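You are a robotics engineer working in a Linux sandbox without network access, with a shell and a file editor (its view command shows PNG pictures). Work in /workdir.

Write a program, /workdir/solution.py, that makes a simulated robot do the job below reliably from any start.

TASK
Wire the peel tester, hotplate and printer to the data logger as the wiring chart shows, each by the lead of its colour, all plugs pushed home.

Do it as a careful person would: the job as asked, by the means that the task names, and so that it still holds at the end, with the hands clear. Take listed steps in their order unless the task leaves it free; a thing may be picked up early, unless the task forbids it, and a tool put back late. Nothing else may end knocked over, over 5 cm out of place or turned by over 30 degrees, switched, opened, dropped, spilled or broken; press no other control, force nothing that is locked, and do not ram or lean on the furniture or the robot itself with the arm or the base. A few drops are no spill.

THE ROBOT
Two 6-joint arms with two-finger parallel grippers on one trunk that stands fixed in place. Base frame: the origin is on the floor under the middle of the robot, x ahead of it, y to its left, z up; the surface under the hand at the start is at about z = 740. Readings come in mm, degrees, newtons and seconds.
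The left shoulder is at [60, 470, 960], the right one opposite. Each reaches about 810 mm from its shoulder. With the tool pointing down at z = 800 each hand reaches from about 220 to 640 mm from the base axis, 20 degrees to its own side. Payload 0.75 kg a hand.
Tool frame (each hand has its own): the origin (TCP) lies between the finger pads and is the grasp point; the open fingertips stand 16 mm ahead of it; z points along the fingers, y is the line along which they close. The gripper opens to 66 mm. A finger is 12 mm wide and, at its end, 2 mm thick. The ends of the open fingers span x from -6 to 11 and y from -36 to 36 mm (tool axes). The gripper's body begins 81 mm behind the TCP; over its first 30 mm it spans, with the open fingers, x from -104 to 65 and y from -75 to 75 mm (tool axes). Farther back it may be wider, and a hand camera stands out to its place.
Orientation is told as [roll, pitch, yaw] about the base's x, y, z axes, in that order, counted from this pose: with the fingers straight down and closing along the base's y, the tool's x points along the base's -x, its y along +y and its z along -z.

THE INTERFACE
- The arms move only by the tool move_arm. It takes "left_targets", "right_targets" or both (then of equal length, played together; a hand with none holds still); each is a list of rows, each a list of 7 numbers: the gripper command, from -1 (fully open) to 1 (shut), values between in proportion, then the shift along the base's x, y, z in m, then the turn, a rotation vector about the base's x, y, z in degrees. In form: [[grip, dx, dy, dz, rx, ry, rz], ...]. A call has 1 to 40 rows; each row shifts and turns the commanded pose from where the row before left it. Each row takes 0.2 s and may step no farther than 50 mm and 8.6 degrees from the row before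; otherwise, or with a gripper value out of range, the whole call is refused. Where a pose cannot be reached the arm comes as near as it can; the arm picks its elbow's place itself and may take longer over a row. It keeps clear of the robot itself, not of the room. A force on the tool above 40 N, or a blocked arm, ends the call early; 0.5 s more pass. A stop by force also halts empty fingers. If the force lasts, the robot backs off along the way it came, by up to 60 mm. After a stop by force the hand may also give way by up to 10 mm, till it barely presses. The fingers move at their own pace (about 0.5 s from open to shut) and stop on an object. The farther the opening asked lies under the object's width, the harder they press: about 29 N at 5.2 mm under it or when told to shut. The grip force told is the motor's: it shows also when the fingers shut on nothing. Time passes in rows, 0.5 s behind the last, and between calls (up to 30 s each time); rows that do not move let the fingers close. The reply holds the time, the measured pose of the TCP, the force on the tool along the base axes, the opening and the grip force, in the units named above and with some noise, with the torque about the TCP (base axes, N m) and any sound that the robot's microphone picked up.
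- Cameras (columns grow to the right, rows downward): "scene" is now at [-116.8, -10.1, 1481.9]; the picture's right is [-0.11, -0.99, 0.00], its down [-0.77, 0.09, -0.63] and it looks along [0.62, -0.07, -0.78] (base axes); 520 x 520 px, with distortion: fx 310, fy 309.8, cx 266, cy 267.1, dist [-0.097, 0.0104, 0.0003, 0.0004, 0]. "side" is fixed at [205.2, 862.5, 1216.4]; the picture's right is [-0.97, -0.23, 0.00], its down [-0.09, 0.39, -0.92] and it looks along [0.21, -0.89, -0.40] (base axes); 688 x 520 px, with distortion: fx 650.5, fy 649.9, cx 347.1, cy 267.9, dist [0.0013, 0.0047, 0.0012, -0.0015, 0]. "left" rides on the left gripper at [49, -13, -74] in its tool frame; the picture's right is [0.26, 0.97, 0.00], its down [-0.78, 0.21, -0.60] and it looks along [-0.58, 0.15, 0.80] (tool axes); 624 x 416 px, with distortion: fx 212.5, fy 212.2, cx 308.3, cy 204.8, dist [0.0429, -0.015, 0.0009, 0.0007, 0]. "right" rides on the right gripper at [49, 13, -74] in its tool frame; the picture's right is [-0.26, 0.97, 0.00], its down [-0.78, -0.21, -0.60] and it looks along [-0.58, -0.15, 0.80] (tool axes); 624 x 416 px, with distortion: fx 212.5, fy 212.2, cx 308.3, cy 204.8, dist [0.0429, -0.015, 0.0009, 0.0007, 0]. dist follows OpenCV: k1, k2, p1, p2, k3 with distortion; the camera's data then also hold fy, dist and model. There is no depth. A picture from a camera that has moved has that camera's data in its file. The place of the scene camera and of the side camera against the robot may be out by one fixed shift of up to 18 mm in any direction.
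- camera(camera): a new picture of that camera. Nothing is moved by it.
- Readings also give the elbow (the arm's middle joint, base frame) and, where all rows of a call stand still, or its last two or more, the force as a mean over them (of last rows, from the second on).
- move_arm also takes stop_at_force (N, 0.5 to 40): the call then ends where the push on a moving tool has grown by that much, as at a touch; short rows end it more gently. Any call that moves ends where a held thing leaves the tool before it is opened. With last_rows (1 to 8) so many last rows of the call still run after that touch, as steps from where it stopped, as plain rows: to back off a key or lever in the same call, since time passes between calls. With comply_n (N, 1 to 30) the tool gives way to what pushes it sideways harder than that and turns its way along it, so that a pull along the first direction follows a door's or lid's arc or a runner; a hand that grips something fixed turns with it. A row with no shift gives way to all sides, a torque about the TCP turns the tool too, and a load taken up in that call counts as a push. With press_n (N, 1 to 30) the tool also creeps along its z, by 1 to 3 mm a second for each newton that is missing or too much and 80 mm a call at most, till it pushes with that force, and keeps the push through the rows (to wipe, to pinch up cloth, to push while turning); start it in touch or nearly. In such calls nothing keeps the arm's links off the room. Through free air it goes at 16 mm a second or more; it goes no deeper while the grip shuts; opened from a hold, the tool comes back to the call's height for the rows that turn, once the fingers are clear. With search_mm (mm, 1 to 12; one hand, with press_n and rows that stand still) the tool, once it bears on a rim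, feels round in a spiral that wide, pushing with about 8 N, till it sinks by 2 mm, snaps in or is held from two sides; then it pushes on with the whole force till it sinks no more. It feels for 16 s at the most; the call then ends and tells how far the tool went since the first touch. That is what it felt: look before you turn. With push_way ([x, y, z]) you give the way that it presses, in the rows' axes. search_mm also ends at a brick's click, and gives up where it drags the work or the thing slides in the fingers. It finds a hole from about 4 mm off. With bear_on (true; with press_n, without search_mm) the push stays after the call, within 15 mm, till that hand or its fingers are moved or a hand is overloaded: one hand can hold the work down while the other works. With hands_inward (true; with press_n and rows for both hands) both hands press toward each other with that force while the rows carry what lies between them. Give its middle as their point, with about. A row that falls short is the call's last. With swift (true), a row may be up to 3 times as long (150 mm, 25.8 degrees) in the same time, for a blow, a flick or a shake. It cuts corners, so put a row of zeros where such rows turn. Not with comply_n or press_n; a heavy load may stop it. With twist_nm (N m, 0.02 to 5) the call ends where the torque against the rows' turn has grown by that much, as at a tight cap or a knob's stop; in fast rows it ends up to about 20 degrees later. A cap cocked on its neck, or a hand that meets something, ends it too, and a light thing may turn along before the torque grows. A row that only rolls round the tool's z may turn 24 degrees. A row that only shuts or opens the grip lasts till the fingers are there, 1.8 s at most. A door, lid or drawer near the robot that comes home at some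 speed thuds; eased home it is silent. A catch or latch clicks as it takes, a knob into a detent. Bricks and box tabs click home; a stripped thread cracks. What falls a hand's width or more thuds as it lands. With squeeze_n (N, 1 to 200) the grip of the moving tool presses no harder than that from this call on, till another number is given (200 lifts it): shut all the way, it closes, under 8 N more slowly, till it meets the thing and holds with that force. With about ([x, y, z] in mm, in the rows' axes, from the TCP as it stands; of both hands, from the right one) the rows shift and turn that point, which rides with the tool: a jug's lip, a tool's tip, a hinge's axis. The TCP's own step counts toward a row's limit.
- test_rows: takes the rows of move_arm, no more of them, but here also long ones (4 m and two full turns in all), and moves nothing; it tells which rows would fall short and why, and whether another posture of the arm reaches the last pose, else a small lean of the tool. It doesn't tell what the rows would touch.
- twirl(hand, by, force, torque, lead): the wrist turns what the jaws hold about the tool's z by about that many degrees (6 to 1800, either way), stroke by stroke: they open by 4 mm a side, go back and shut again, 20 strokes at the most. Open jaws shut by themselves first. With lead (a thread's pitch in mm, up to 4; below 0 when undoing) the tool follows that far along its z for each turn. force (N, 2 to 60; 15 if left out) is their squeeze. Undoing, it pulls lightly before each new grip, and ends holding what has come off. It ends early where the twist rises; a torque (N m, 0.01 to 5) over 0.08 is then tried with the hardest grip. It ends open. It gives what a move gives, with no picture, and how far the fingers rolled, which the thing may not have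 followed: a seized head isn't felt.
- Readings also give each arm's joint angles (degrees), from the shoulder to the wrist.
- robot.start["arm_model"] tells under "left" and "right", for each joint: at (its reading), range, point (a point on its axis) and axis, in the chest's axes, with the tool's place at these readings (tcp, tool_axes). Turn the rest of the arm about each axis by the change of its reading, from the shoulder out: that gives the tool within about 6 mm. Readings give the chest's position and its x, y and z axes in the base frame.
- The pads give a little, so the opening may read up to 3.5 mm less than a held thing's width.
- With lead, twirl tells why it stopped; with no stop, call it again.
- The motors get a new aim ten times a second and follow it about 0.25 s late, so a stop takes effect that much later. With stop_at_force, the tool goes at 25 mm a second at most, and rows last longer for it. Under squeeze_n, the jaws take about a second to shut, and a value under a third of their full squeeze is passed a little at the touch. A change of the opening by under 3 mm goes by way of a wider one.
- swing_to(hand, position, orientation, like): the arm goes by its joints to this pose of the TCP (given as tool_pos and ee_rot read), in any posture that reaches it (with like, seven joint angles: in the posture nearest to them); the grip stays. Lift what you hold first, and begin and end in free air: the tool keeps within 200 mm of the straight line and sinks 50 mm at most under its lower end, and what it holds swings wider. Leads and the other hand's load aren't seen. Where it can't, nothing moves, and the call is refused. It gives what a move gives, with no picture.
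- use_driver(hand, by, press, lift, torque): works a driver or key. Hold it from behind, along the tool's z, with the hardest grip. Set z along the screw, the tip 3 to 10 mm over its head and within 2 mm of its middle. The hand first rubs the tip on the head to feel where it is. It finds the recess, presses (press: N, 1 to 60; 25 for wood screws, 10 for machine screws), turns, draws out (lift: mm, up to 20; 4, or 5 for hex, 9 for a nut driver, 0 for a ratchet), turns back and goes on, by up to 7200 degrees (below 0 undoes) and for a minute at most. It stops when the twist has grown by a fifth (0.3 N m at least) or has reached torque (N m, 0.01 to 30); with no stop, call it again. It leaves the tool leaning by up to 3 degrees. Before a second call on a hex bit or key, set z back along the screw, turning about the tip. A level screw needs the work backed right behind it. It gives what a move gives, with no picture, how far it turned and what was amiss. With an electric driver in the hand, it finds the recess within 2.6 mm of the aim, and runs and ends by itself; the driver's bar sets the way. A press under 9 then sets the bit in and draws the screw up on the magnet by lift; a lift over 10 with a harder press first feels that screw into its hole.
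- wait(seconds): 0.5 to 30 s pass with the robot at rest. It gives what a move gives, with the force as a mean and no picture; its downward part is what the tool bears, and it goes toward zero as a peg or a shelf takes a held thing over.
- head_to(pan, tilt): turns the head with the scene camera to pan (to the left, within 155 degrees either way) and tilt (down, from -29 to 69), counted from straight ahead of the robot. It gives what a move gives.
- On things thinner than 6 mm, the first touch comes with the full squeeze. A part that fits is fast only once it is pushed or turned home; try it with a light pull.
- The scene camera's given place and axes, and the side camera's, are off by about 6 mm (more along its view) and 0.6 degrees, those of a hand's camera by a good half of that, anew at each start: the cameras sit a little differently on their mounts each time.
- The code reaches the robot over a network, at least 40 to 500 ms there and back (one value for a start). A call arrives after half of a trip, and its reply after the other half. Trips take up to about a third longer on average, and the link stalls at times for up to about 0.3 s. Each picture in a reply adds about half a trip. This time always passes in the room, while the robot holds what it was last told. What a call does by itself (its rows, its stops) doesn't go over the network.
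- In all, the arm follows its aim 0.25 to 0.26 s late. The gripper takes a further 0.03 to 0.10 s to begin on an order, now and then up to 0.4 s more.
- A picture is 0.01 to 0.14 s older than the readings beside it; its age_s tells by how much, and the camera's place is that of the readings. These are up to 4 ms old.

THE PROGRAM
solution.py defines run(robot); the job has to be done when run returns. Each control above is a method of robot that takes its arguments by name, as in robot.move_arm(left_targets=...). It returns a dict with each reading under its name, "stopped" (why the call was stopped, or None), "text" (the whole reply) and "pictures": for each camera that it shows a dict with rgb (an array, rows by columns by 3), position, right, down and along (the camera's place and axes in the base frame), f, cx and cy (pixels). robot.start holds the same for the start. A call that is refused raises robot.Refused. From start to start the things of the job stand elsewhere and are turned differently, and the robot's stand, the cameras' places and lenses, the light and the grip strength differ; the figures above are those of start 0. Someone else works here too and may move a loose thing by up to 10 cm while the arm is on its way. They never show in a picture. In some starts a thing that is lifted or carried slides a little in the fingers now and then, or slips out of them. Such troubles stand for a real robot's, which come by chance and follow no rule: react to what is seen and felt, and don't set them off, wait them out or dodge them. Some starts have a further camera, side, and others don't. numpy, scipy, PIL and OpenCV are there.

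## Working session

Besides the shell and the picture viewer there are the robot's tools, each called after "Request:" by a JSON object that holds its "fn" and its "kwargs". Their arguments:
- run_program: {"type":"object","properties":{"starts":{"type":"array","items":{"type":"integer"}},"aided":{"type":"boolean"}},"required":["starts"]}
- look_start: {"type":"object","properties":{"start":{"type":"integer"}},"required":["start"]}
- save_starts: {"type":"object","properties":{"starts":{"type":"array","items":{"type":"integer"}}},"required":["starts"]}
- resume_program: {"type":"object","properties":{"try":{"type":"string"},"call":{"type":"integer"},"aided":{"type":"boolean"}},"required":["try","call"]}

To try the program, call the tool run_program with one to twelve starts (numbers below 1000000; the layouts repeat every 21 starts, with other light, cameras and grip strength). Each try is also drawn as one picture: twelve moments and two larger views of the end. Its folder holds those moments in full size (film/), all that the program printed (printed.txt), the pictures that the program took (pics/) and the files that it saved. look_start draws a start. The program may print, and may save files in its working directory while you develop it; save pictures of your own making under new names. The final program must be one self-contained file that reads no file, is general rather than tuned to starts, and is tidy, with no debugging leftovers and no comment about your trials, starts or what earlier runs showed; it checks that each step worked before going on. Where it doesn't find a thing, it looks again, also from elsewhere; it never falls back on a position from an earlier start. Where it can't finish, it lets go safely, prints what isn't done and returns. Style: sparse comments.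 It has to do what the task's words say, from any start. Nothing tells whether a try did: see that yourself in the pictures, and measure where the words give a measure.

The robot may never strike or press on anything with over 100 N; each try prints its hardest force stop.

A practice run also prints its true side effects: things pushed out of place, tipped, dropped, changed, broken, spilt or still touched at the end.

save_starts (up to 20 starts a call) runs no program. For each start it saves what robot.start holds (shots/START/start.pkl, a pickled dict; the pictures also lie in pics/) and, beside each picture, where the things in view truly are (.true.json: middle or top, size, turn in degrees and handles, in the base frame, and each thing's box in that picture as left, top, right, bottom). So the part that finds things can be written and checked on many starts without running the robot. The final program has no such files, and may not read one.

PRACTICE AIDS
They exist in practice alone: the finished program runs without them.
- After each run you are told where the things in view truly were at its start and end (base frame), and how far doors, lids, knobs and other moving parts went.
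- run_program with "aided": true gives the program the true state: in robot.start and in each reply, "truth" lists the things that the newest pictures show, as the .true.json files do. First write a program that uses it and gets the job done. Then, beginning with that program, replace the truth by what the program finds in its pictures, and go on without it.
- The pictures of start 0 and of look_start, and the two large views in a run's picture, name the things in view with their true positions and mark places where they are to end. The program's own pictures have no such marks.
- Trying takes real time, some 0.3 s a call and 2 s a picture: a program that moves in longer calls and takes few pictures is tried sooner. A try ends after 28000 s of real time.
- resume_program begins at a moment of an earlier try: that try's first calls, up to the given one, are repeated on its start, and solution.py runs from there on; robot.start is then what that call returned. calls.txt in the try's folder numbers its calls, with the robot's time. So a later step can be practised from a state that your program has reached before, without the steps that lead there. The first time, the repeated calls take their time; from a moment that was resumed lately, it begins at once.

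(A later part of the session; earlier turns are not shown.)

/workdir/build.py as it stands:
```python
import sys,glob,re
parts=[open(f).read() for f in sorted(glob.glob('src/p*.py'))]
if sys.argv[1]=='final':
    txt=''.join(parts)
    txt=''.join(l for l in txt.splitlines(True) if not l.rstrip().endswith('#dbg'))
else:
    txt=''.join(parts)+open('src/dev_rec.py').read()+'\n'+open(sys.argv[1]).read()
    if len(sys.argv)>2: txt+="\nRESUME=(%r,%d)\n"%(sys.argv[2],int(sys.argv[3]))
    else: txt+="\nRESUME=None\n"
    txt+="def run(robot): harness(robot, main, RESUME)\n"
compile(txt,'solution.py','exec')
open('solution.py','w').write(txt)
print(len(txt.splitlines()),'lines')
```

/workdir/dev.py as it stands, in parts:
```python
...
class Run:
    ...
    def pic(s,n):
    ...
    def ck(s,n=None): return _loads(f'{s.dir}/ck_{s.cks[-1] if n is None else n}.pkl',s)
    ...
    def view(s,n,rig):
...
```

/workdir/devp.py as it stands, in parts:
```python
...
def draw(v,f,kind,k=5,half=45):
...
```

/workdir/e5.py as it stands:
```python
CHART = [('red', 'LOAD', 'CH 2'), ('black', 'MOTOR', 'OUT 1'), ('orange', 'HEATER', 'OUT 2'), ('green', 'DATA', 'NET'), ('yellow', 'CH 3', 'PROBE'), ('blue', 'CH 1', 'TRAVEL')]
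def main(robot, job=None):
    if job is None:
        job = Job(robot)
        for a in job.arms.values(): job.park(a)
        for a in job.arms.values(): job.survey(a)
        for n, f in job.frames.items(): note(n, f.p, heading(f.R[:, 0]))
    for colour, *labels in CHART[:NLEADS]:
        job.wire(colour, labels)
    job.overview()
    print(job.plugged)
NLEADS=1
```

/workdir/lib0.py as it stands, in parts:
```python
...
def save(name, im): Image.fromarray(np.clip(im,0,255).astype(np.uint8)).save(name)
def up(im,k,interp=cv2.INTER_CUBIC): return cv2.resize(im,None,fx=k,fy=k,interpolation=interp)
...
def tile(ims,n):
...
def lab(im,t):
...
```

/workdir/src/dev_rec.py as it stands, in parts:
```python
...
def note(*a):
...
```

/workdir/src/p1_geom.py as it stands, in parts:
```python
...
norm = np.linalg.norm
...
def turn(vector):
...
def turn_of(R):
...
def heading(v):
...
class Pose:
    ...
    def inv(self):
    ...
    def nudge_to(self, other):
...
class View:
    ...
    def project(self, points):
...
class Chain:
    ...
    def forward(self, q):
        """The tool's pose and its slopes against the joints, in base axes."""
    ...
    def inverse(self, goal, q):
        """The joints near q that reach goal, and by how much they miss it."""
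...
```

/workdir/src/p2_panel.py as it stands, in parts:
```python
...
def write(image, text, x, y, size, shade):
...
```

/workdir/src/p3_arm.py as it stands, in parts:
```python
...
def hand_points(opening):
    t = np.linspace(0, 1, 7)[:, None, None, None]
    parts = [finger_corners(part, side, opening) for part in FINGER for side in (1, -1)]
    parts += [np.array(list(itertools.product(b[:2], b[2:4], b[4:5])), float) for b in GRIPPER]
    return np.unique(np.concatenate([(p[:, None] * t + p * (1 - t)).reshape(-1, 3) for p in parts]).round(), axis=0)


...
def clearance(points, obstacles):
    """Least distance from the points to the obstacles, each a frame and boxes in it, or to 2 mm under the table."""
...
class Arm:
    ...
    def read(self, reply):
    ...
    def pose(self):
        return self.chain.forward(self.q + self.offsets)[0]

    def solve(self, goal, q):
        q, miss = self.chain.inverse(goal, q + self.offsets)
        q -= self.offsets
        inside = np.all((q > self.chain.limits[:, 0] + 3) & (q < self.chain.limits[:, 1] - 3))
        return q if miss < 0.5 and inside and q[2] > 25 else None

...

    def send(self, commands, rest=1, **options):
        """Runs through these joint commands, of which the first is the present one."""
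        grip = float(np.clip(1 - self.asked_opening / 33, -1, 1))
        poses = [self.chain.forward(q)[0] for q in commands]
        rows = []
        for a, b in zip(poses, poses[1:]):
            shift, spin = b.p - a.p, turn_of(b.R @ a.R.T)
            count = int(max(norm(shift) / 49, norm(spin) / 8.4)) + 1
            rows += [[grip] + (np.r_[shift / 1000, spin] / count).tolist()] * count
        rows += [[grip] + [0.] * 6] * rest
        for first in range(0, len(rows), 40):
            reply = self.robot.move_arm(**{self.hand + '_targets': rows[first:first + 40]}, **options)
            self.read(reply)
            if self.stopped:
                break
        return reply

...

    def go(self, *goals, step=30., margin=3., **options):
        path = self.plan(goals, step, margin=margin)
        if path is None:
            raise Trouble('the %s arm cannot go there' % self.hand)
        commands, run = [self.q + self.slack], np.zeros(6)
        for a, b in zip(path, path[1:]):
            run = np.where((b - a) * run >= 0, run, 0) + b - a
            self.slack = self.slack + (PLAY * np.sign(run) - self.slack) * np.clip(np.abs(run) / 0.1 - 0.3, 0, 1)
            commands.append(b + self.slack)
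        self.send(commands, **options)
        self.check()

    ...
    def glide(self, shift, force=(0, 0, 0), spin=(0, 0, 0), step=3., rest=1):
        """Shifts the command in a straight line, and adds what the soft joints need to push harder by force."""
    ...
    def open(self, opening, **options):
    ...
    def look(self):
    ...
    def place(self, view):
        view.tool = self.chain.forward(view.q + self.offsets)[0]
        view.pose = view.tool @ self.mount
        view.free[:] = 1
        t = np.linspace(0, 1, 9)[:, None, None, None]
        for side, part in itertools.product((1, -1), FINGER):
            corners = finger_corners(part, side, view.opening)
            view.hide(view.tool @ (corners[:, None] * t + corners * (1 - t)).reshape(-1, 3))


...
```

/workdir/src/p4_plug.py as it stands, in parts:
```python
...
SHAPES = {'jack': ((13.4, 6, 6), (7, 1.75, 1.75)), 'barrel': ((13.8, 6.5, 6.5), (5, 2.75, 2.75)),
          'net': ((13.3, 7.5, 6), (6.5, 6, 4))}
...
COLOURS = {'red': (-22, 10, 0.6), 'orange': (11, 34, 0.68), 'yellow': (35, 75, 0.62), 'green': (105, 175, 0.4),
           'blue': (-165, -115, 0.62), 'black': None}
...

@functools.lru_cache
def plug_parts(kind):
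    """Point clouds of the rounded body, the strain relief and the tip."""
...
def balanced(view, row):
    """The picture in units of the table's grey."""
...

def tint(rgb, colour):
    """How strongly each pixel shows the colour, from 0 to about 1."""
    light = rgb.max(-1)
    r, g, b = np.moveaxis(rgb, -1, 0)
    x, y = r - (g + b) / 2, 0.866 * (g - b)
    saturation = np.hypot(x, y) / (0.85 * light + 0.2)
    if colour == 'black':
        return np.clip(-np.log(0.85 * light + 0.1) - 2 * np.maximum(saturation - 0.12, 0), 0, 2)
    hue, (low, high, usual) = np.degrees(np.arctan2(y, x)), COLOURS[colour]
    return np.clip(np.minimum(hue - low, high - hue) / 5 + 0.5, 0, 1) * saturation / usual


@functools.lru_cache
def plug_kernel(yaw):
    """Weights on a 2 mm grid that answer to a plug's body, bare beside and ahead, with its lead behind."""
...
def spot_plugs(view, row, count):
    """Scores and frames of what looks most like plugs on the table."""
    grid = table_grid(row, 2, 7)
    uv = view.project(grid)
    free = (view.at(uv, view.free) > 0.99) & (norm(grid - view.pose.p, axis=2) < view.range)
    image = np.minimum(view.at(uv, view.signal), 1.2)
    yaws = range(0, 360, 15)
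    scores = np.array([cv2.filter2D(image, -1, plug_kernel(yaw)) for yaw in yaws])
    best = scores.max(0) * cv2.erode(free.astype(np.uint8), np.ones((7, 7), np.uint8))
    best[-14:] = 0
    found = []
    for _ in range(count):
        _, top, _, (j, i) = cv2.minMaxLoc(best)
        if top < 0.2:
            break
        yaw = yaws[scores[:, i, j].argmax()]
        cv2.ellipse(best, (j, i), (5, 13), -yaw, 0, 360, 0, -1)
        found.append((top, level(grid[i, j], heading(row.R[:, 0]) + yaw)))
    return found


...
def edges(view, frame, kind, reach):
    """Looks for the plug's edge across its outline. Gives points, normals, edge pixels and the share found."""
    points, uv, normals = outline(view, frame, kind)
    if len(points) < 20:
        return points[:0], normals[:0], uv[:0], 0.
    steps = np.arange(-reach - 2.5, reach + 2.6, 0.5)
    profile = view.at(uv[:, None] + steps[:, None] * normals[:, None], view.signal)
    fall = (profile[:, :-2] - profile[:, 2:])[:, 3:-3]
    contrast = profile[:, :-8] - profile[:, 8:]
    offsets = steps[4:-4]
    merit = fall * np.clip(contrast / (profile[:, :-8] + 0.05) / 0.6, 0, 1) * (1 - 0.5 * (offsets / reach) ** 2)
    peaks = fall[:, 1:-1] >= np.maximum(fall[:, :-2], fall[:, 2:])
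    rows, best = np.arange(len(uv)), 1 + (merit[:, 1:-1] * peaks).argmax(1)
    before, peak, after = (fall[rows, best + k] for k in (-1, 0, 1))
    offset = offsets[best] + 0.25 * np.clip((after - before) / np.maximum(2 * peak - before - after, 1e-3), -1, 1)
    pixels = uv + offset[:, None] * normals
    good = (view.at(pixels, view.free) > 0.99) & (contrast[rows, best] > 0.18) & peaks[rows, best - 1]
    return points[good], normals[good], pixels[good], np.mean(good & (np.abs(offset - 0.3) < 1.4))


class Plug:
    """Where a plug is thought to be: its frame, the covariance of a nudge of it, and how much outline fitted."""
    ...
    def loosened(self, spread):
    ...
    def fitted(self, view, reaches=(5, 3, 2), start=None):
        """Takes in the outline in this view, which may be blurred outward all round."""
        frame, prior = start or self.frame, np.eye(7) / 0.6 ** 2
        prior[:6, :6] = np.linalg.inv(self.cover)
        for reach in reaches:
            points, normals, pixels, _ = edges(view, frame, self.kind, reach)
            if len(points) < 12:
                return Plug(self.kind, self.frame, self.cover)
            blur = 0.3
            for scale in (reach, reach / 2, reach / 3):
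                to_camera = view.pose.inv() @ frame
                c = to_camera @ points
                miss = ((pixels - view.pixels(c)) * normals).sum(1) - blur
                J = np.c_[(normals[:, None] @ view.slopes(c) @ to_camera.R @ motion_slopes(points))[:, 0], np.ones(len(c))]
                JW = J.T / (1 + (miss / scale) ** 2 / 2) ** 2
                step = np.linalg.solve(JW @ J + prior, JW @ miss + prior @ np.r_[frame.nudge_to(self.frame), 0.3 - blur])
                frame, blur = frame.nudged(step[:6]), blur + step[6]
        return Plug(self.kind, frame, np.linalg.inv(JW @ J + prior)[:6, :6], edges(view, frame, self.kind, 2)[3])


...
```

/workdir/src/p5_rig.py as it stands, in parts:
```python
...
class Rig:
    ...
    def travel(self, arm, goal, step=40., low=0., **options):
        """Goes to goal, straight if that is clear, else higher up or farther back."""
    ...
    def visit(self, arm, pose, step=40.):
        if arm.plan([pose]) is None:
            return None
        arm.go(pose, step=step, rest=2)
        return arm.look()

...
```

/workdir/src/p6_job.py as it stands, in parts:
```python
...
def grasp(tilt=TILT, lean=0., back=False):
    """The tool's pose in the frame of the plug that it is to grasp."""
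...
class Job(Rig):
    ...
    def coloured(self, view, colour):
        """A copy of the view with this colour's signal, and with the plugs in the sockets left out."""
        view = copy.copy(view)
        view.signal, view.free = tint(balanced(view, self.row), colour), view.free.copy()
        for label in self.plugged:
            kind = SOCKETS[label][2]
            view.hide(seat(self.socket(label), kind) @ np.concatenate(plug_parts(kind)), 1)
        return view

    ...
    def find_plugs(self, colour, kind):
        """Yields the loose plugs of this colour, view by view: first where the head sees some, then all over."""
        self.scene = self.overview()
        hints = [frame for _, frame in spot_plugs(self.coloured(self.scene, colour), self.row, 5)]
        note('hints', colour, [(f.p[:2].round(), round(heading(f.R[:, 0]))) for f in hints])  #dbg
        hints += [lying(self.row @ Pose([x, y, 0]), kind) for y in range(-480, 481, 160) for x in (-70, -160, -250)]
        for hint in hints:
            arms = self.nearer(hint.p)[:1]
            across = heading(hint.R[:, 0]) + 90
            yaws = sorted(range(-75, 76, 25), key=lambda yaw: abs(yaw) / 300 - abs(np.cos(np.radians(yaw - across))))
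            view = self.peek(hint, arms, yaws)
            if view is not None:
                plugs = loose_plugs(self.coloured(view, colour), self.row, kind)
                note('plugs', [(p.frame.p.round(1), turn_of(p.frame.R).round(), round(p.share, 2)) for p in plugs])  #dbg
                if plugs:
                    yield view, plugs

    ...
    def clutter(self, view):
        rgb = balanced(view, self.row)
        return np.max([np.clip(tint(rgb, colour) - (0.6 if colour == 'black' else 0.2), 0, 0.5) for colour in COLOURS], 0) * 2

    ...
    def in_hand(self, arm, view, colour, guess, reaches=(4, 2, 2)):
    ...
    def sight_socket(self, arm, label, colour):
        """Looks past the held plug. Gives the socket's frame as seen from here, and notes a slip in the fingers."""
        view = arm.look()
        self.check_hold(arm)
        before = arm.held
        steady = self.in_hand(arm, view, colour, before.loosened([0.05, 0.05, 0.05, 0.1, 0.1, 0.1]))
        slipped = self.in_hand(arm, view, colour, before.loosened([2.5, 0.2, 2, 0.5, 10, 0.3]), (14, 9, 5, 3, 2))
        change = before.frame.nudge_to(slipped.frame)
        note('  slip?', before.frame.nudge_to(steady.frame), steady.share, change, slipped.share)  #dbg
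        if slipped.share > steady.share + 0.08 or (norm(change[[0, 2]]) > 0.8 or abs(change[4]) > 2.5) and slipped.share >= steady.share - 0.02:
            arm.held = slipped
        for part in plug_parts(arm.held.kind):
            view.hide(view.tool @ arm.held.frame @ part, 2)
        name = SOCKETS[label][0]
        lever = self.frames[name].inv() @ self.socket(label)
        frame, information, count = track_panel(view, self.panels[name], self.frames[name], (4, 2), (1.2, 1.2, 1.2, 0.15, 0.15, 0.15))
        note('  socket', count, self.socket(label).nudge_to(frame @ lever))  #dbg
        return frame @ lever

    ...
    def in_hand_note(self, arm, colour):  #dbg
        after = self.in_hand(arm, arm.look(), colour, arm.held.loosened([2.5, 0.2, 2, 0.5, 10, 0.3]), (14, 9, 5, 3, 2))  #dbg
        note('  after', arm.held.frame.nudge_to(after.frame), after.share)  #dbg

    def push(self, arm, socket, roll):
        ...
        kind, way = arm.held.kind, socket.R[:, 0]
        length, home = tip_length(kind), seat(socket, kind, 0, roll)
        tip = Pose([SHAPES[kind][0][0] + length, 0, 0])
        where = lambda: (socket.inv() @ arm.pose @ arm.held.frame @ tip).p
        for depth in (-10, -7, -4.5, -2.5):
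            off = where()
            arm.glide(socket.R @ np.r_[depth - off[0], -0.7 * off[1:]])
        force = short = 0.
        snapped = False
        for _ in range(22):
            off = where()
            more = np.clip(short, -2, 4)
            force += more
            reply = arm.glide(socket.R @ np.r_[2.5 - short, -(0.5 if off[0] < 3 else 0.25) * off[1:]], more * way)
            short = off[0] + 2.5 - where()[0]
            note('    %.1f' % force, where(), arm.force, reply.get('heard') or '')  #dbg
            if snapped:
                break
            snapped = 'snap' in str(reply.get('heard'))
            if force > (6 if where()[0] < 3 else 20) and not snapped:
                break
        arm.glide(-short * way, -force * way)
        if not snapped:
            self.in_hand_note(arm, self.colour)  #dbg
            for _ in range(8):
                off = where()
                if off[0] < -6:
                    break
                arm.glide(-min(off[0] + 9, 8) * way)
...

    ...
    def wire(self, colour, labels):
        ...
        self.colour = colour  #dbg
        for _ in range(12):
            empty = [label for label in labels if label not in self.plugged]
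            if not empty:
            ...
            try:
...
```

```bash
cd /workdir && python3 - <<'E'
s=open('src/p3_arm.py').read()
a=s.index('    def solve(self, goal, q):'); b=s.index('    def send(')
s=s[:a]+'''    def solve(self, goal, *seeds):
        """Joint readings for goal, with the elbow up and the wrist neither straight nor flipped over."""
        for seed in seeds:
            q, miss = self.chain.inverse(goal, seed + self.offsets)
            q -= self.offsets
            inside = np.all((q > self.chain.limits[:, 0] + 3) & (q < self.chain.limits[:, 1] - 3))
            if miss < 0.5 and inside and q[2] > 25 and abs(q[3]) < 120 and abs(q[4]) > 6:
                return q

    def reach(self, goal, opening, margin=3.):
        """Joint readings for goal, if the arm can work there with the hand clear."""
        if clearance(goal @ hand_points(opening), self.obstacles) >= margin:
            q = self.solve(goal, self.chain.q0)
            if q is not None and q[2] > 32 and q[4] > 14:
                return q

    def plan(self, goals, step=30., margin=20.):
        """Joint readings along a clear way through the goals, or None."""
        path = [self.q]
        for goal in goals:
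            first = path[-1]
            last = self.solve(goal, first, self.chain.q0, self.chain.q0 * [1, 1, 1, 1, -0.5, 1])
            if last is None:
                return None
            count = int(max(norm(goal.p - self.at(first).p) / step, np.abs(last - first).max() / 7.5)) + 1
            path += [first + t * (last - first) for t in np.arange(1, count + 1) / count]
        hand = hand_points(round(max(self.opening, self.asked_opening)))
        if self.held:
            hand = np.r_[hand, self.held.frame @ plug_parts(self.held.kind)[2]]
        places = [self.at(q) @ hand for q in path]
        gaps = np.array([clearance(place, self.obstacles) for place in places])
        run = np.r_[0, np.cumsum(norm(np.diff(places, axis=0), axis=2).mean(1))]
        needed = np.minimum(np.minimum(gaps[0] + 0.1 * run, max(gaps[-1], 3) + 0.1 * (run[-1] - run)) - 1.5, margin)
        return path if np.all(gaps >= needed) else None

'''+s[b:]
s=s.replace('''        return self.chain.forward(self.q + self.offsets)[0]

    def solve''','''        return self.at(self.q)

    def at(self, q):
        return self.chain.forward(q + self.offsets)[0]

    def solve''')
s=s.replace('''    def go(self, *goals, step=30., margin=3., **options):
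        path = self.plan(goals, step, margin=margin)''','''    def go(self, *goals, step=30., margin=0., **options):
        path = self.plan(goals, step, margin)''')
s=s.replace("view.tool = self.chain.forward(view.q + self.offsets)[0]","view.tool = self.at(view.q)")
open('src/p3_arm.py','w').write(s)
s=open('src/p5_rig.py').read()
s=s.replace('''        if arm.plan([pose]) is None:
            return None
        arm.go(pose, step=step, rest=2)
        return arm.look()''','''        if arm.plan([pose], margin=3) is None:
            return None
        self.travel(arm, pose, step, rest=2)
        return arm.look()''')
open('src/p5_rig.py','w').write(s)
s=open('src/p4_plug.py').read()
s=s.replace("(5, 13), -yaw","(5, 17), -yaw")
open('src/p4_plug.py','w').write(s)
E
python3 build.py e5.py 011_start1 36
```

```text
1332 lines
```

Request:
{"fn": "resume_program", "kwargs": {"try": "011_start1", "call": 36}}

```text
start 1: the program ran to its end; ended at 232 s after 104 calls; force stops 3, the hardest at 40 N; side effects: none; picture: runs/012_start1/film.png
truly, at the start (base frame, mm): red lead middle [470.0, 255.0, 744.0]; red plug middle [444.0, 401.0, 746.0], turned 3.0 degrees; red plug middle [484.0, 404.0, 746.0], turned 3.0 degrees; blue lead middle [286.0, -138.0, 742.0]; blue plug middle [273.0, -289.0, 746.0], turned -177.0 degrees; blue plug middle [313.0, -287.0, 746.0], turned -177.0 degrees; black lead middle [398.0, 169.0, 743.0]; black plug middle [457.0, 306.0, 746.0], turned -29.0 degrees; black plug middle [492.0, 285.0, 746.0], turned -28.0 degrees; yellow lead middle [369.0, 207.0, 744.0]; yellow plug middle [339.0, 355.0, 746.0], turned 4.0 degrees; yellow plug middle [378.0, 359.0, 746.0], turned 4.0 degrees; orange lead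 middle [484.0, -212.0, 742.0]; orange plug middle [460.0, -354.0, 746.0], turned 167.0 degrees; orange plug middle [499.0, -363.0, 746.0], turned 167.0 degrees; green lead middle [350.0, -131.0, 742.0]
truly, at the end (base frame, mm): red lead middle [461.0, 256.0, 749.0]; red plug middle [523.0, 330.0, 776.0], turned -89.0 degrees; red plug middle [484.0, 404.0, 746.0], turned 4.0 degrees; blue lead middle [286.0, -138.0, 742.0]; blue plug middle [273.0, -289.0, 746.0], turned -177.0 degrees; blue plug middle [313.0, -287.0, 746.0], turned -177.0 degrees; black lead middle [398.0, 169.0, 743.0]; black plug middle [457.0, 306.0, 746.0], turned -29.0 degrees; black plug middle [492.0, 285.0, 746.0], turned -28.0 degrees; yellow lead middle [369.0, 207.0, 744.0]; yellow plug middle [339.0, 355.0, 746.0], turned 4.0 degrees; yellow plug middle [378.0, 359.0, 746.0], turned 4.0 degrees; orange lead middle [484.0, -212.0, 742.0]; orange plug middle [460.0, -354.0, 746.0], turned 167.0 degrees; orange plug middle [499.0, -363.0, 746.0], turned 167.0 degrees; green lead middle [350.0, -131.0, 742.0]
{'LOAD': 'red'}
```

```bash
cd /workdir && cat > lg <<'E'
#!/bin/bash
# usage: lg run [grep -v pattern]
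d=$(ls -d runs/$1* | tail -1); grep -v "sight\|survey\|discover${2:+\\|$2}" $d/log.txt | sed 's/array(//g; s/np.float64(//g; s/\])/]/g; s/  */ /g' | cut -c1-230
E
chmod +x lg; ./lg 012 | head -130
```

```text
[36] checkpoint red ['LOAD', 'CH 2']
[37] hints red [([451., 413.], 90), ([491., 415.], 90), ([432., 261.], -105), ([451., 377.], -90), ([491., 379.], -90)]
[39] plugs [([448.8, 396.9, 746.1], [-7., -4., 92.], 1.0)), ([489.1, 399. , 745.7], [-2., 2., 91.], 0.77))]
[39] way left LOAD [448.77 396.93 746.11] [ 0. -7. 0.]
[41] above [449.05 396.22 745.21] [-2.28 -0.13 -0. ] [0.62 0.15 0.97 1.96 1. 0.33] 0.99
[44] down [ 0.88 -0.37 1.1 ] 7 7 [ 1.6 -0.9 1.2]
[46] hold 11.20 [-0.24 0.01 11.41] [ 0.26 0.01 0.12 -0.18 0.27 -0.51] [0.46 0.11 0.57 1.23 0.85 0.33] 0.92
[52] slip? [ 0.08 0.13 0.04 0.51 -0.15 0.21] 0.78 [-0.41 0.26 0.9 0.72 -1.76 0.35] 0.84
[52] socket 4 [-0.23 0.65 -0.08 -0.09 0.11 -0.01]
[52] checkpoint insert LOAD
[57] 0.0 [-0.38 0.17 0.24] [-5.1 1.2 1.4] 
[58] 0.8 [ 0.07 0.06 -0.11] [-10.1 2.9 4.1] 
[59] 2.9 [ 0.32 0.09 -0.07] [-12.1 3.1 5. ] 
[60] 5.1 [ 3.02 -0.05 0.37] [-6.3 1.5 0.8] 
[61] 4.9 [ 5.75 -0.05 0.49] [-8.9 2.4 2.7] 
[62] 4.7 [7.32 0.06 0.44] [-12.2 3.5 5. ] 
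[63] 5.6 [8.11 0.18 0.48] [-14.6 2.9 5.8] 
[64] 7.3 [8.5 0.2 0.41] [-15.3 3.2 5.5] 
[65] 9.4 [11.65 0.13 0.31] [-9.3 1.7 -1.1] snap
[66] 8.8 [12.44 0.05 0.44] [-16.7 3.8 4.9] 
[68] after [-0.08 0.15 -0.12 0.61 -6.38 0.47] 0.96
[70] checkpoint red ['CH 2']
[72] hints red [([491., 415.], 90), ([424., 179.], -75), ([408., 239.], -105), ([461., 333.], 45), ([501., 353.], 180)]
[74] plugs [([488.6, 399.4, 746.1], [-8., -3., 91.], 1.0))]
[74] way left CH 2 [488.61 399.42 746.1 ] [ 0. -15. 0.]
[74] TROUBLE the left arm has no way there
[74] checkpoint red ['CH 2']
[76] hints red [([491., 415.], 90), ([424., 179.], -75), ([408., 239.], -105), ([459., 331.], 45), ([501., 353.], 180)]
[78] plugs [([488.6, 399.4, 746.4], [-7., -5., 92.], 1.0))]
[78] way left CH 2 [488.62 399.45 746.4 ] [ 0. -15. 0.]
[78] TROUBLE the left arm has no way there
[78] checkpoint red ['CH 2']
[80] hints red [([491., 415.], 90), ([427., 175.], -60), ([408., 239.], -105), ([459., 331.], 45), ([501., 353.], 180)]
[82] plugs [([489.2, 398.9, 745.7], [-7., -3., 92.], 0.99))]
[82] way left CH 2 [489.16 398.9 745.72] [ 0. -7. 0.]
[84] above [489.27 398.22 745.22] [-0.89 0.02 0. ] [0.61 0.11 0.99 1.81 1.11 0.34] 0.99
[88] TROUBLE the left arm was stopped: stopped in row 6 (left hand): the force on the tool passed its limit at 40 N (the readings are from after the stop); the commanded pose is now the measured one
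[90] checkpoint red ['CH 2']
[92] hints red [([491., 415.], 90), ([424., 179.], -75), ([408., 239.], -105), ([457., 329.], -150), ([499., 353.], 180)]
[94] plugs [([488.7, 399.1, 746.2], [-7., -4., 92.], 1.0))]
[94] way left CH 2 [488.7 399.13 746.17] [ 0. -15. 0.]
[94] TROUBLE the left arm has no way there
[94] checkpoint red ['CH 2']
[96] hints red [([491., 415.], 90), ([424., 179.], -75), ([408., 239.], -105), ([461., 333.], 45), ([499., 353.], 180)]
[98] plugs [([488.8, 399. , 745.8], [-8., -3., 92.], 1.0))]
[98] way left CH 2 [488.83 399.04 745.84] [ 0. -7. 0.]
[100] above [489.14 398.48 745.1 ] [-2.17 0.19 0. ] [0.61 0.13 1.01 1.94 1.08 0.36] 0.98
[104] TROUBLE the left arm was stopped: stopped in row 6 (left hand): the force on the tool passed its limit at 40 N (the readings are from after the stop); the commanded pose is now the measured one
[106] checkpoint red ['CH 2']
[108] hints red [([491., 415.], 90), ([424., 179.], -75), ([408., 239.], -105), ([461., 333.], 45), ([501., 353.], 180)]
[110] plugs [([488.8, 399.1, 745.6], [-6., -2., 92.], 1.0))]
[110] way left CH 2 [488.78 399.07 745.65] [ 0. -15. 0.]
[110] TROUBLE the left arm has no way there
[110] checkpoint red ['CH 2']
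[112] hints red [([491., 415.], 90), ([427., 175.], -60), ([408., 239.], -105), ([459., 331.], 45), ([501., 353.], 180)]
[114] plugs [([489. , 399. , 746.2], [-6., -1., 92.], 1.0))]
[114] way left CH 2 [488.99 399.02 746.21] [ 0. -15. 0.]
[114] TROUBLE the left arm has no way there
[114] checkpoint red ['CH 2']
[116] hints red [([491., 415.], 90), ([427., 175.], -60), ([408., 239.], -105), ([501., 353.], 180), ([459., 331.], 45)]
[118] plugs [([488.8, 399.1, 745.8], [-5., -1., 91.], 1.0))]
[118] way left CH 2 [488.82 399.11 745.76] [ 0. -15. 0.]
[118] TROUBLE the left arm has no way there
[118] checkpoint red ['CH 2']
[120] hints red [([491., 415.], 90), ([427., 175.], -60), ([408., 239.], -105), ([461., 333.], 45), ([501., 353.], 180)]
[122] plugs [([488.9, 399.3, 745.7], [-6., -2., 92.], 1.0))]
[122] way left CH 2 [488.85 399.26 745.72] [ 0. -15. 0.]
[122] TROUBLE the left arm has no way there
[122] checkpoint red ['CH 2']
[124] hints red [([491., 415.], 90), ([427., 175.], -60), ([408., 239.], -105), ([459., 331.], 45), ([501., 353.], 180)]
[126] plugs [([488.6, 399.4, 746. ], [-7., -2., 92.], 1.0))]
[126] way left CH 2 [488.64 399.35 746. ] [ 0. -15. 0.]
[126] TROUBLE the left arm has no way there
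[126] checkpoint red ['CH 2']
[128] hints red [([491., 415.], 90), ([424., 179.], -75), ([408., 239.], -105), ([463., 333.], 45), ([501., 353.], 180)]
[130] plugs [([488.8, 399.3, 745.8], [-8., -4., 92.], 1.0))]
[130] way left CH 2 [488.78 399.34 745.8 ] [ 0. -7. 0.]
[132] above [488.91 398.43 744.96] [-1.62 0.02 0. ] [0.6 0.11 0.99 1.77 1.11 0.33] 0.99
[136] TROUBLE the left arm was stopped: stopped in row 6 (left hand): the force on the tool passed its limit at 40 N (the readings are from after the stop); the commanded pose is now the measured one
[140] wall 154.83 in calls 121.48
```

```bash
cd /workdir && sed -i 's/itertools.product(b\[:2\], b\[2:4\], b\[4:5\])/itertools.product(b[:2], b[2:4], b[4:])/' src/p3_arm.py && cat > t5.py <<'E'
exec(open('dev.py').read()); exec(open('devp.py').read())
r=Run('012'); job=r.ck(52); a=job.arms['left']; ims=[]
for n in (46,49,52,68):
    v=r.view(n,job); v=job.coloured(v,'red'); v.free[:]=1; v.pose=a.mount
    p=a.held.loosened([2.5, 0.2, 2, 0.5, 10, 0.3]).fitted(v,(14,9,5,3,2)); print(n,p.frame.p,turn_of(p.frame.R.T@grasp(7).inv().R),p.share,np.sqrt(np.diag(p.cover)))
    ims.append(lab(draw(v,p.frame,'jack',5,50)[:,100:400],n)); v.rgb=np.repeat(v.signal[...,None],3,2)*160; ims.append(draw(v,p.frame,'jack',5,50)[:,100:400])
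save('v/a.png',tile(ims[::2]+ims[1::2],4))
E
python3 t5.py
```

```text
46 [-0.72  0.06 11.63] [-0.49 -3.81  0.11] 0.9032258064516129 [1.12 0.18 1.34 1.09 2.69 0.37]
49 [-0.36  0.26 10.93] [-0.31 -0.1  -0.16] 0.8631578947368421 [1.01 0.18 1.32 1.09 2.9  0.38]
52 [-0.48  0.38 11.09] [-1.11  0.03 -0.14] 0.8526315789473684 [1.11 0.17 1.43 1.07 3.42 0.37]
68 [ 0.14  0.42 10.58] [-1.13  7.61 -0.29] 0.9587628865979382 [0.8  0.16 1.4  1.04 3.67 0.36]
```

View /workdir/v/a.png

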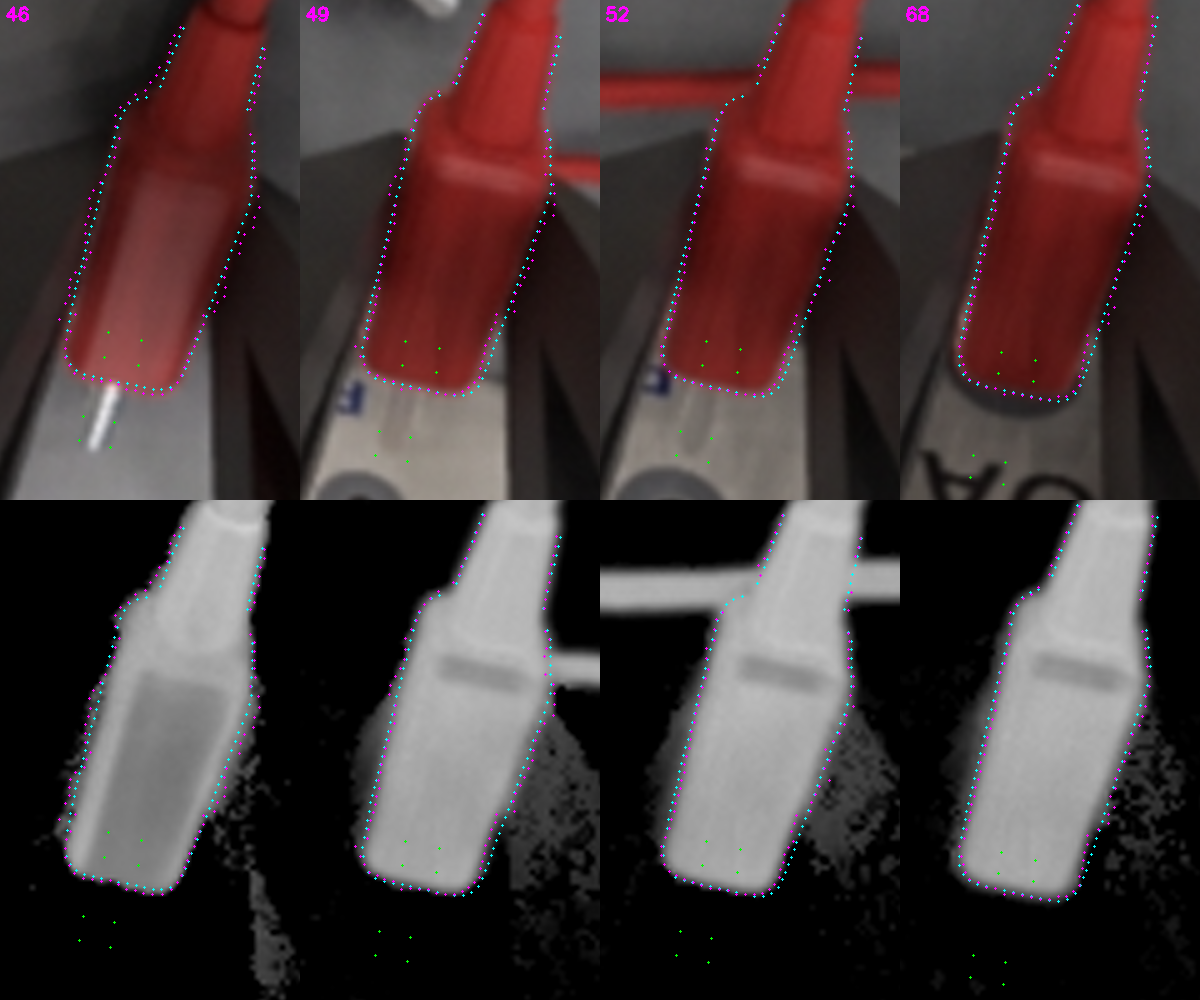

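```bash
cd /workdir && python3 - <<'E'
s=open('src/p4_plug.py').read()
a=s.index('def tint('); b=s.index('@functools.lru_cache\ndef plug_kernel')
s=s[:a]+'''def tint(rgb, colour):
    """How surely each pixel shows the colour, from 0 to about 1, and a measure of it that mixes linearly."""
    light = rgb.max(-1)
    r, g, b = np.moveaxis(rgb, -1, 0)
    x, y = r - (g + b) / 2, 0.866 * (g - b)
    saturation = np.hypot(x, y) / (0.85 * light + 0.2)
    if colour == 'black':
        return np.clip(-np.log(0.85 * light + 0.1) - 2 * np.maximum(saturation - 0.12, 0), 0, 2), -light
    hue, (low, high, usual) = np.degrees(np.arctan2(y, x)), COLOURS[colour]
    way = turn([0, 0, (low + high) / 2])[:, 0].tolist()
    return np.clip(np.minimum(hue - low, high - hue) / 5 + 0.5, 0, 1) * saturation / usual, way[0] * x + way[1] * y


'''+s[b:]
s=s.replace('''    pixels = uv + offset[:, None] * normals
    good = (view.at(pixels, view.free) > 0.99) & (contrast[rows, best] > 0.18) & peaks[rows, best - 1]
''','''    good = (contrast[rows, best] > 0.18) & peaks[rows, best - 1]
    for _ in range(2):
        mix = view.at(uv[:, None] + (offset[:, None] + np.linspace(-2, 2, 9))[..., None] * normals[:, None], view.linear)
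        inside, outside = mix[:, 0], mix[:, -1]
        offset += np.clip(4.5 * (mix.mean(1) - (inside + outside) / 2) / np.maximum(inside - outside, 0.03), -0.7, 0.7)
    pixels = uv + offset[:, None] * normals
    good &= view.at(pixels, view.free) > 0.99
''')
s=s.replace("np.abs(offset - 0.3) < 1.4","np.abs(offset) < 1.2").replace("blur = 0.3","blur = 0.").replace("0.3 - blur]","-blur]")
open('src/p4_plug.py','w').write(s)
s=open('src/p6_job.py').read()
s=s.replace("view.signal, view.free = tint(balanced(view, self.row), colour), view.free.copy()","view.signal, view.linear = tint(balanced(view, self.row), colour)\n        view.free = view.free.copy()")
s=s.replace("np.clip(tint(rgb, colour) -","np.clip(tint(rgb, colour)[0] -")
open('src/p6_job.py','w').write(s)
E
cat > t5.py <<'E'
exec(open('dev.py').read()); exec(open('devp.py').read())
job=Run('012').ck(52); a=job.arms['left']; ims=[]
for rn,ns,tilt in (('012',(46,49,52,68),7),('008',(79,81,88,96,98,102,106,112),15),('010',(113,119,125,131,139),15)):
  r=Run(rn)
  for n in ns:
    v=r.view(n,job); v=job.coloured(v,'red'); v.free[:]=1; v.pose=a.mount
    p=Plug('jack',grasp(tilt).inv(),[2.5, 1, 2, 0.5, 10, 0.3]).fitted(v,(14,9,5,3,2)); print(n,p.frame.p,turn_of(p.frame.R.T@grasp(tilt).inv().R),round(p.share,2),v.project(p.frame@[[13,0,6],[-13,0,-6]])[:,1])
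    if rn=='012': ims.append(lab(draw(v,p.frame,'jack',5,60)[:,150:450],n))
save('v/a.png',tile(ims,4))
E
python3 t5.py
```

```text
46 [-0.47  0.07 11.02] [-0.1  -1.32  0.18] 0.98 [211.51 152.34]
49 [-0.56  0.24 11.41] [-0.11  1.13  0.03] 0.93 [211.69 152.1 ]
52 [-0.9   0.37 11.88] [-0.19  2.32  0.05] 0.87 [211.87 152.42]
68 [-0.58  0.39 11.63] [-0.18  7.06 -0.06] 0.98 [212.42 151.94]
79 [ 3.21  0.04 12.15] [-0.08 -3.3   0.24] 0.99 [201.96 144.4 ]
81 [ 3.31  0.27 12.19] [-0.17 -0.    0.17] 0.91 [202.65 143.82]
88 [ 3.49  0.35 12.62] [-0.14  2.46  0.06] 0.87 [202.42 142.81]
96 [ 3.24  0.41 13.1 ] [-0.09  2.7  -0.04] 0.92 [202.35 142.97]
98 [ 3.29  0.38 13.06] [-0.06  2.47 -0.04] 0.94 [202.25 142.89]
102 [ 3.32  0.39 12.9 ] [-0.07  3.   -0.02] 0.93 [202.51 142.93]
106 [ 3.36  0.4  12.82] [-0.08  3.33 -0.  ] 0.93 [202.61 142.88]
112 [ 3.33  0.34 12.95] [-0.1   3.88  0.04] 0.93 [202.57 142.75]
113 [ 2.86  0.33 13.51] [ 0.03  3.7  -0.17] 1.0 [202.65 143.31]
119 [ 2.87  0.35 13.36] [-0.    4.31 -0.15] 0.97 [202.94 143.38]
125 [ 2.93  0.3  13.22] [-0.03  4.14 -0.08] 0.95 [202.95 143.36]
131 [ 2.87  0.25 13.32] [-0.06  3.41 -0.  ] 0.94 [202.73 143.43]
139 [ 3.    0.28 13.1 ] [-0.06  4.1  -0.03] 0.92 [202.96 143.3 ]
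```

```bash
cd /workdir && cat > t5.py <<'E'
exec(open('dev.py').read()); exec(open('devp.py').read())
job=Run('012').ck(52); a=job.arms['left']; ims=[]
for rn,ns,tilt in (('008',(79,81,88),15),('012',(46,52,68),7)):
  r=Run(rn)
  for n in ns:
    im=up(r.pic(n)['rgb'][110:230,290:340].astype(np.float32)*1.5,4,cv2.INTER_NEAREST); im=np.clip(im,0,255)
    im[::20,::2]=255
    ims.append(lab(im,n))
save('v/a.png',up(tile(ims,6),1.2))
E
python3 t5.py
```

```text
(no output)
```

View /workdir/v/a.png

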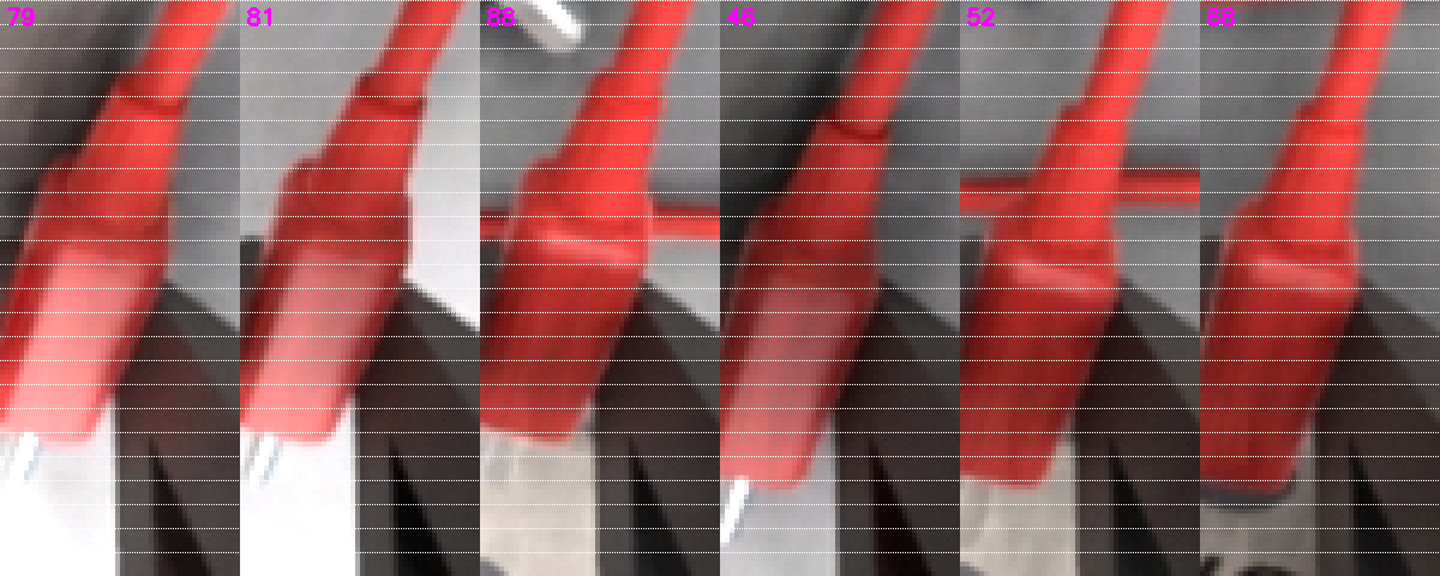

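```bash
cd /workdir && python3 - <<'E'
s=open('src/p6_job.py').read()
a=s.index("        steady = self.in_hand("); b=s.index("        for part in plug_parts(arm.held.kind):")
s=s[:a]+'''        after = self.in_hand(arm, view, colour, before.loosened([2.5, 0.2, 2, 0.3, 3, 0.2]), (14, 9, 5, 3, 2))
        ends = np.array(SHAPES[before.kind][0]) * [[1, 0, 1], [-1, 0, -1]]
        moved = np.diff([view.project(view.tool @ plug.frame @ ends)[:, 1] for plug in (before, after)], axis=0)[0]
        note('  slip?', moved, before.frame.nudge_to(after.frame), after.share)  #dbg
        if after.share > 0.5 and np.abs(moved).max() > 1.5:
            arm.held = after
'''+s[b:]
s=s.replace("arm.held.loosened([2.5, 0.2, 2, 0.5, 10, 0.3]), (14, 9, 5, 3, 2))  #dbg","arm.held.loosened([2.5, 0.2, 2, 0.3, 3, 0.2]), (14, 9, 5, 3, 2))  #dbg")
s=s.replace("note('  after', arm.held.frame.nudge_to(after.frame), after.share)","note('  after', arm.held.frame.nudge_to(after.frame)[::2], after.share)")
s=s.replace("            note('    %.1f' % force, where(), arm.force, reply.get('heard') or '')  #dbg\n","            trace.append('%.1f/%.0f%s' % (where()[0], force, '!' if reply.get('heard') else ''))  #dbg\n")
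s=s.replace("        snapped = False\n","        snapped = False\n        trace = [where()]  #dbg\n")
s=s.replace("        arm.glide(-short * way, -force * way)\n","        arm.glide(-short * way, -force * way)\n        note('  push', snapped, *trace, where(), arm.force)  #dbg\n")
s=s.replace("        note('hints', colour, [(f.p[:2].round(), round(heading(f.R[:, 0]))) for f in hints])  #dbg\n","")
s=s.replace("for _ in range(12):\n            empty","for _ in range(7):\n            empty")
open('src/p6_job.py','w').write(s)
E
sed -i 's/NLEADS=1/NLEADS=6/' e5.py; python3 build.py e5.py
```

```text
1340 lines
```

Request:
{"fn": "run_program", "kwargs": {"starts": [1,2]}}

```text
start 1: the program ran to its end; ended at 1230 s after 691 calls; force stops 0; side effects: none; picture: runs/013_start1/film.png
truly, at the start (base frame, mm): red lead middle [470.0, 255.0, 744.0]; red plug middle [444.0, 401.0, 746.0], turned 3.0 degrees; red plug middle [484.0, 404.0, 746.0], turned 3.0 degrees; blue lead middle [286.0, -138.0, 742.0]; blue plug middle [273.0, -289.0, 746.0], turned -177.0 degrees; blue plug middle [313.0, -287.0, 746.0], turned -177.0 degrees; black lead middle [398.0, 169.0, 743.0]; black plug middle [457.0, 306.0, 746.0], turned -29.0 degrees; black plug middle [492.0, 285.0, 746.0], turned -28.0 degrees; yellow lead middle [369.0, 207.0, 744.0]; yellow plug middle [339.0, 355.0, 746.0], turned 4.0 degrees; yellow plug middle [378.0, 359.0, 746.0], turned 4.0 degrees; orange lead middle [484.0, -212.0, 742.0]; orange plug middle [460.0, -354.0, 746.0], turned 167.0 degrees; orange plug middle [499.0, -363.0, 746.0], turned 167.0 degrees; green lead middle [350.0, -131.0, 742.0]
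truly, at the end (base frame, mm): red lead middle [468.0, 138.0, 764.0]; red plug middle [521.0, 330.0, 776.0], turned -90.0 degrees; red plug middle [523.0, 63.0, 776.0], turned -90.0 degrees; blue lead middle [391.0, 148.0, 763.0]; blue plug middle [523.0, 270.0, 776.0], turned -90.0 degrees; blue plug middle [523.0, 105.0, 776.0], turned -90.0 degrees; black lead middle [397.0, -35.0, 757.0]; black plug middle [385.0, 108.0, 747.0], turned -5.0 degrees; black plug middle [369.0, 111.0, 746.0], turned 12.0 degrees; yellow lead middle [418.0, -84.0, 760.0]; yellow plug middle [523.0, 21.0, 776.0], turned -90.0 degrees; yellow plug middle [523.0, -198.0, 776.0], turned -91.0 degrees; orange lead middle [445.0, -204.0, 751.0]; orange plug middle [521.0, -262.0, 776.0], turned -91.0 degrees; orange plug middle [499.0, -361.0, 746.0], turned 178.0 degrees; green lead middle [384.0, -38.0, 755.0]
{'LOAD': 'red', 'CH 2': 'red', 'HEATER': 'orange', 'DATA': 'green', 'NET': 'green', 'CH 3': 'yellow', 'PROBE': 'yellow', 'CH 1': 'blue', 'TRAVEL': 'blue'}

start 2: the program ran to its end; ended at 2232 s after 1154 calls; force stops 4, the hardest at 40 N; side effects: none; picture: runs/013_start2/film.png
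truly, at the start (base frame, mm): red lead middle [411.0, 200.0, 744.0]; red plug middle [446.0, 347.0, 746.0], turned -14.0 degrees; red plug middle [483.0, 333.0, 746.0], turned -24.0 degrees; blue lead middle [370.0, -330.0, 742.0]; blue plug middle [357.0, -463.0, 746.0], turned 154.0 degrees; blue plug middle [393.0, -480.0, 746.0], turned 154.0 degrees; black lead middle [497.0, 70.0, 742.0]; black plug middle [452.0, 206.0, 746.0], turned 24.0 degrees; black plug middle [488.0, 223.0, 746.0], turned 24.0 degrees; yellow lead middle [340.0, 137.0, 744.0]; yellow plug middle [316.0, 286.0, 746.0], turned 3.0 degrees; yellow plug middle [353.0, 287.0, 746.0], turned -5.0 degrees; orange lead middle [459.0, -136.0, 742.0]; orange plug middle [423.0, -272.0, 747.0], turned 157.0 degrees; orange plug middle [460.0, -288.0, 746.0], turned 157.0 degrees; green lead middle [392.0, -247.0, 742.0]
truly, at the end (base frame, mm): red lead middle [439.0, 35.0, 753.0]; red plug middle [464.0, 220.0, 747.0], turned -20.0 degrees; red plug middle [522.0, 13.0, 776.0], turned -89.0 degrees; blue lead middle [391.0, 131.0, 755.0]; blue plug middle [523.0, 220.0, 776.0], turned -90.0 degrees; blue plug middle [523.0, 55.0, 776.0], turned -90.0 degrees; black lead middle [378.0, 191.0, 747.0]; black plug middle [521.0, 160.0, 776.0], turned -90.0 degrees; black plug middle [433.0, 357.0, 747.0], turned -38.0 degrees; yellow lead middle [479.0, -121.0, 757.0]; yellow plug middle [523.0, -29.0, 776.0], turned -90.0 degrees; yellow plug middle [523.0, -248.0, 776.0], turned -90.0 degrees; orange lead middle [413.0, -214.0, 748.0]; orange plug middle [521.0, -312.0, 776.0], turned -90.0 degrees; orange plug middle [493.0, -275.0, 746.0], turned 166.0 degrees; green lead middle [424.0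, -352.0, 748.0]
{'LOAD': 'red', 'CH 2': 'red', 'MOTOR': 'black', 'HEATER': 'orange', 'DATA': 'green', 'CH 3': 'yellow', 'PROBE': 'yellow', 'CH 1': 'blue', 'TRAVEL': 'blue'}
```

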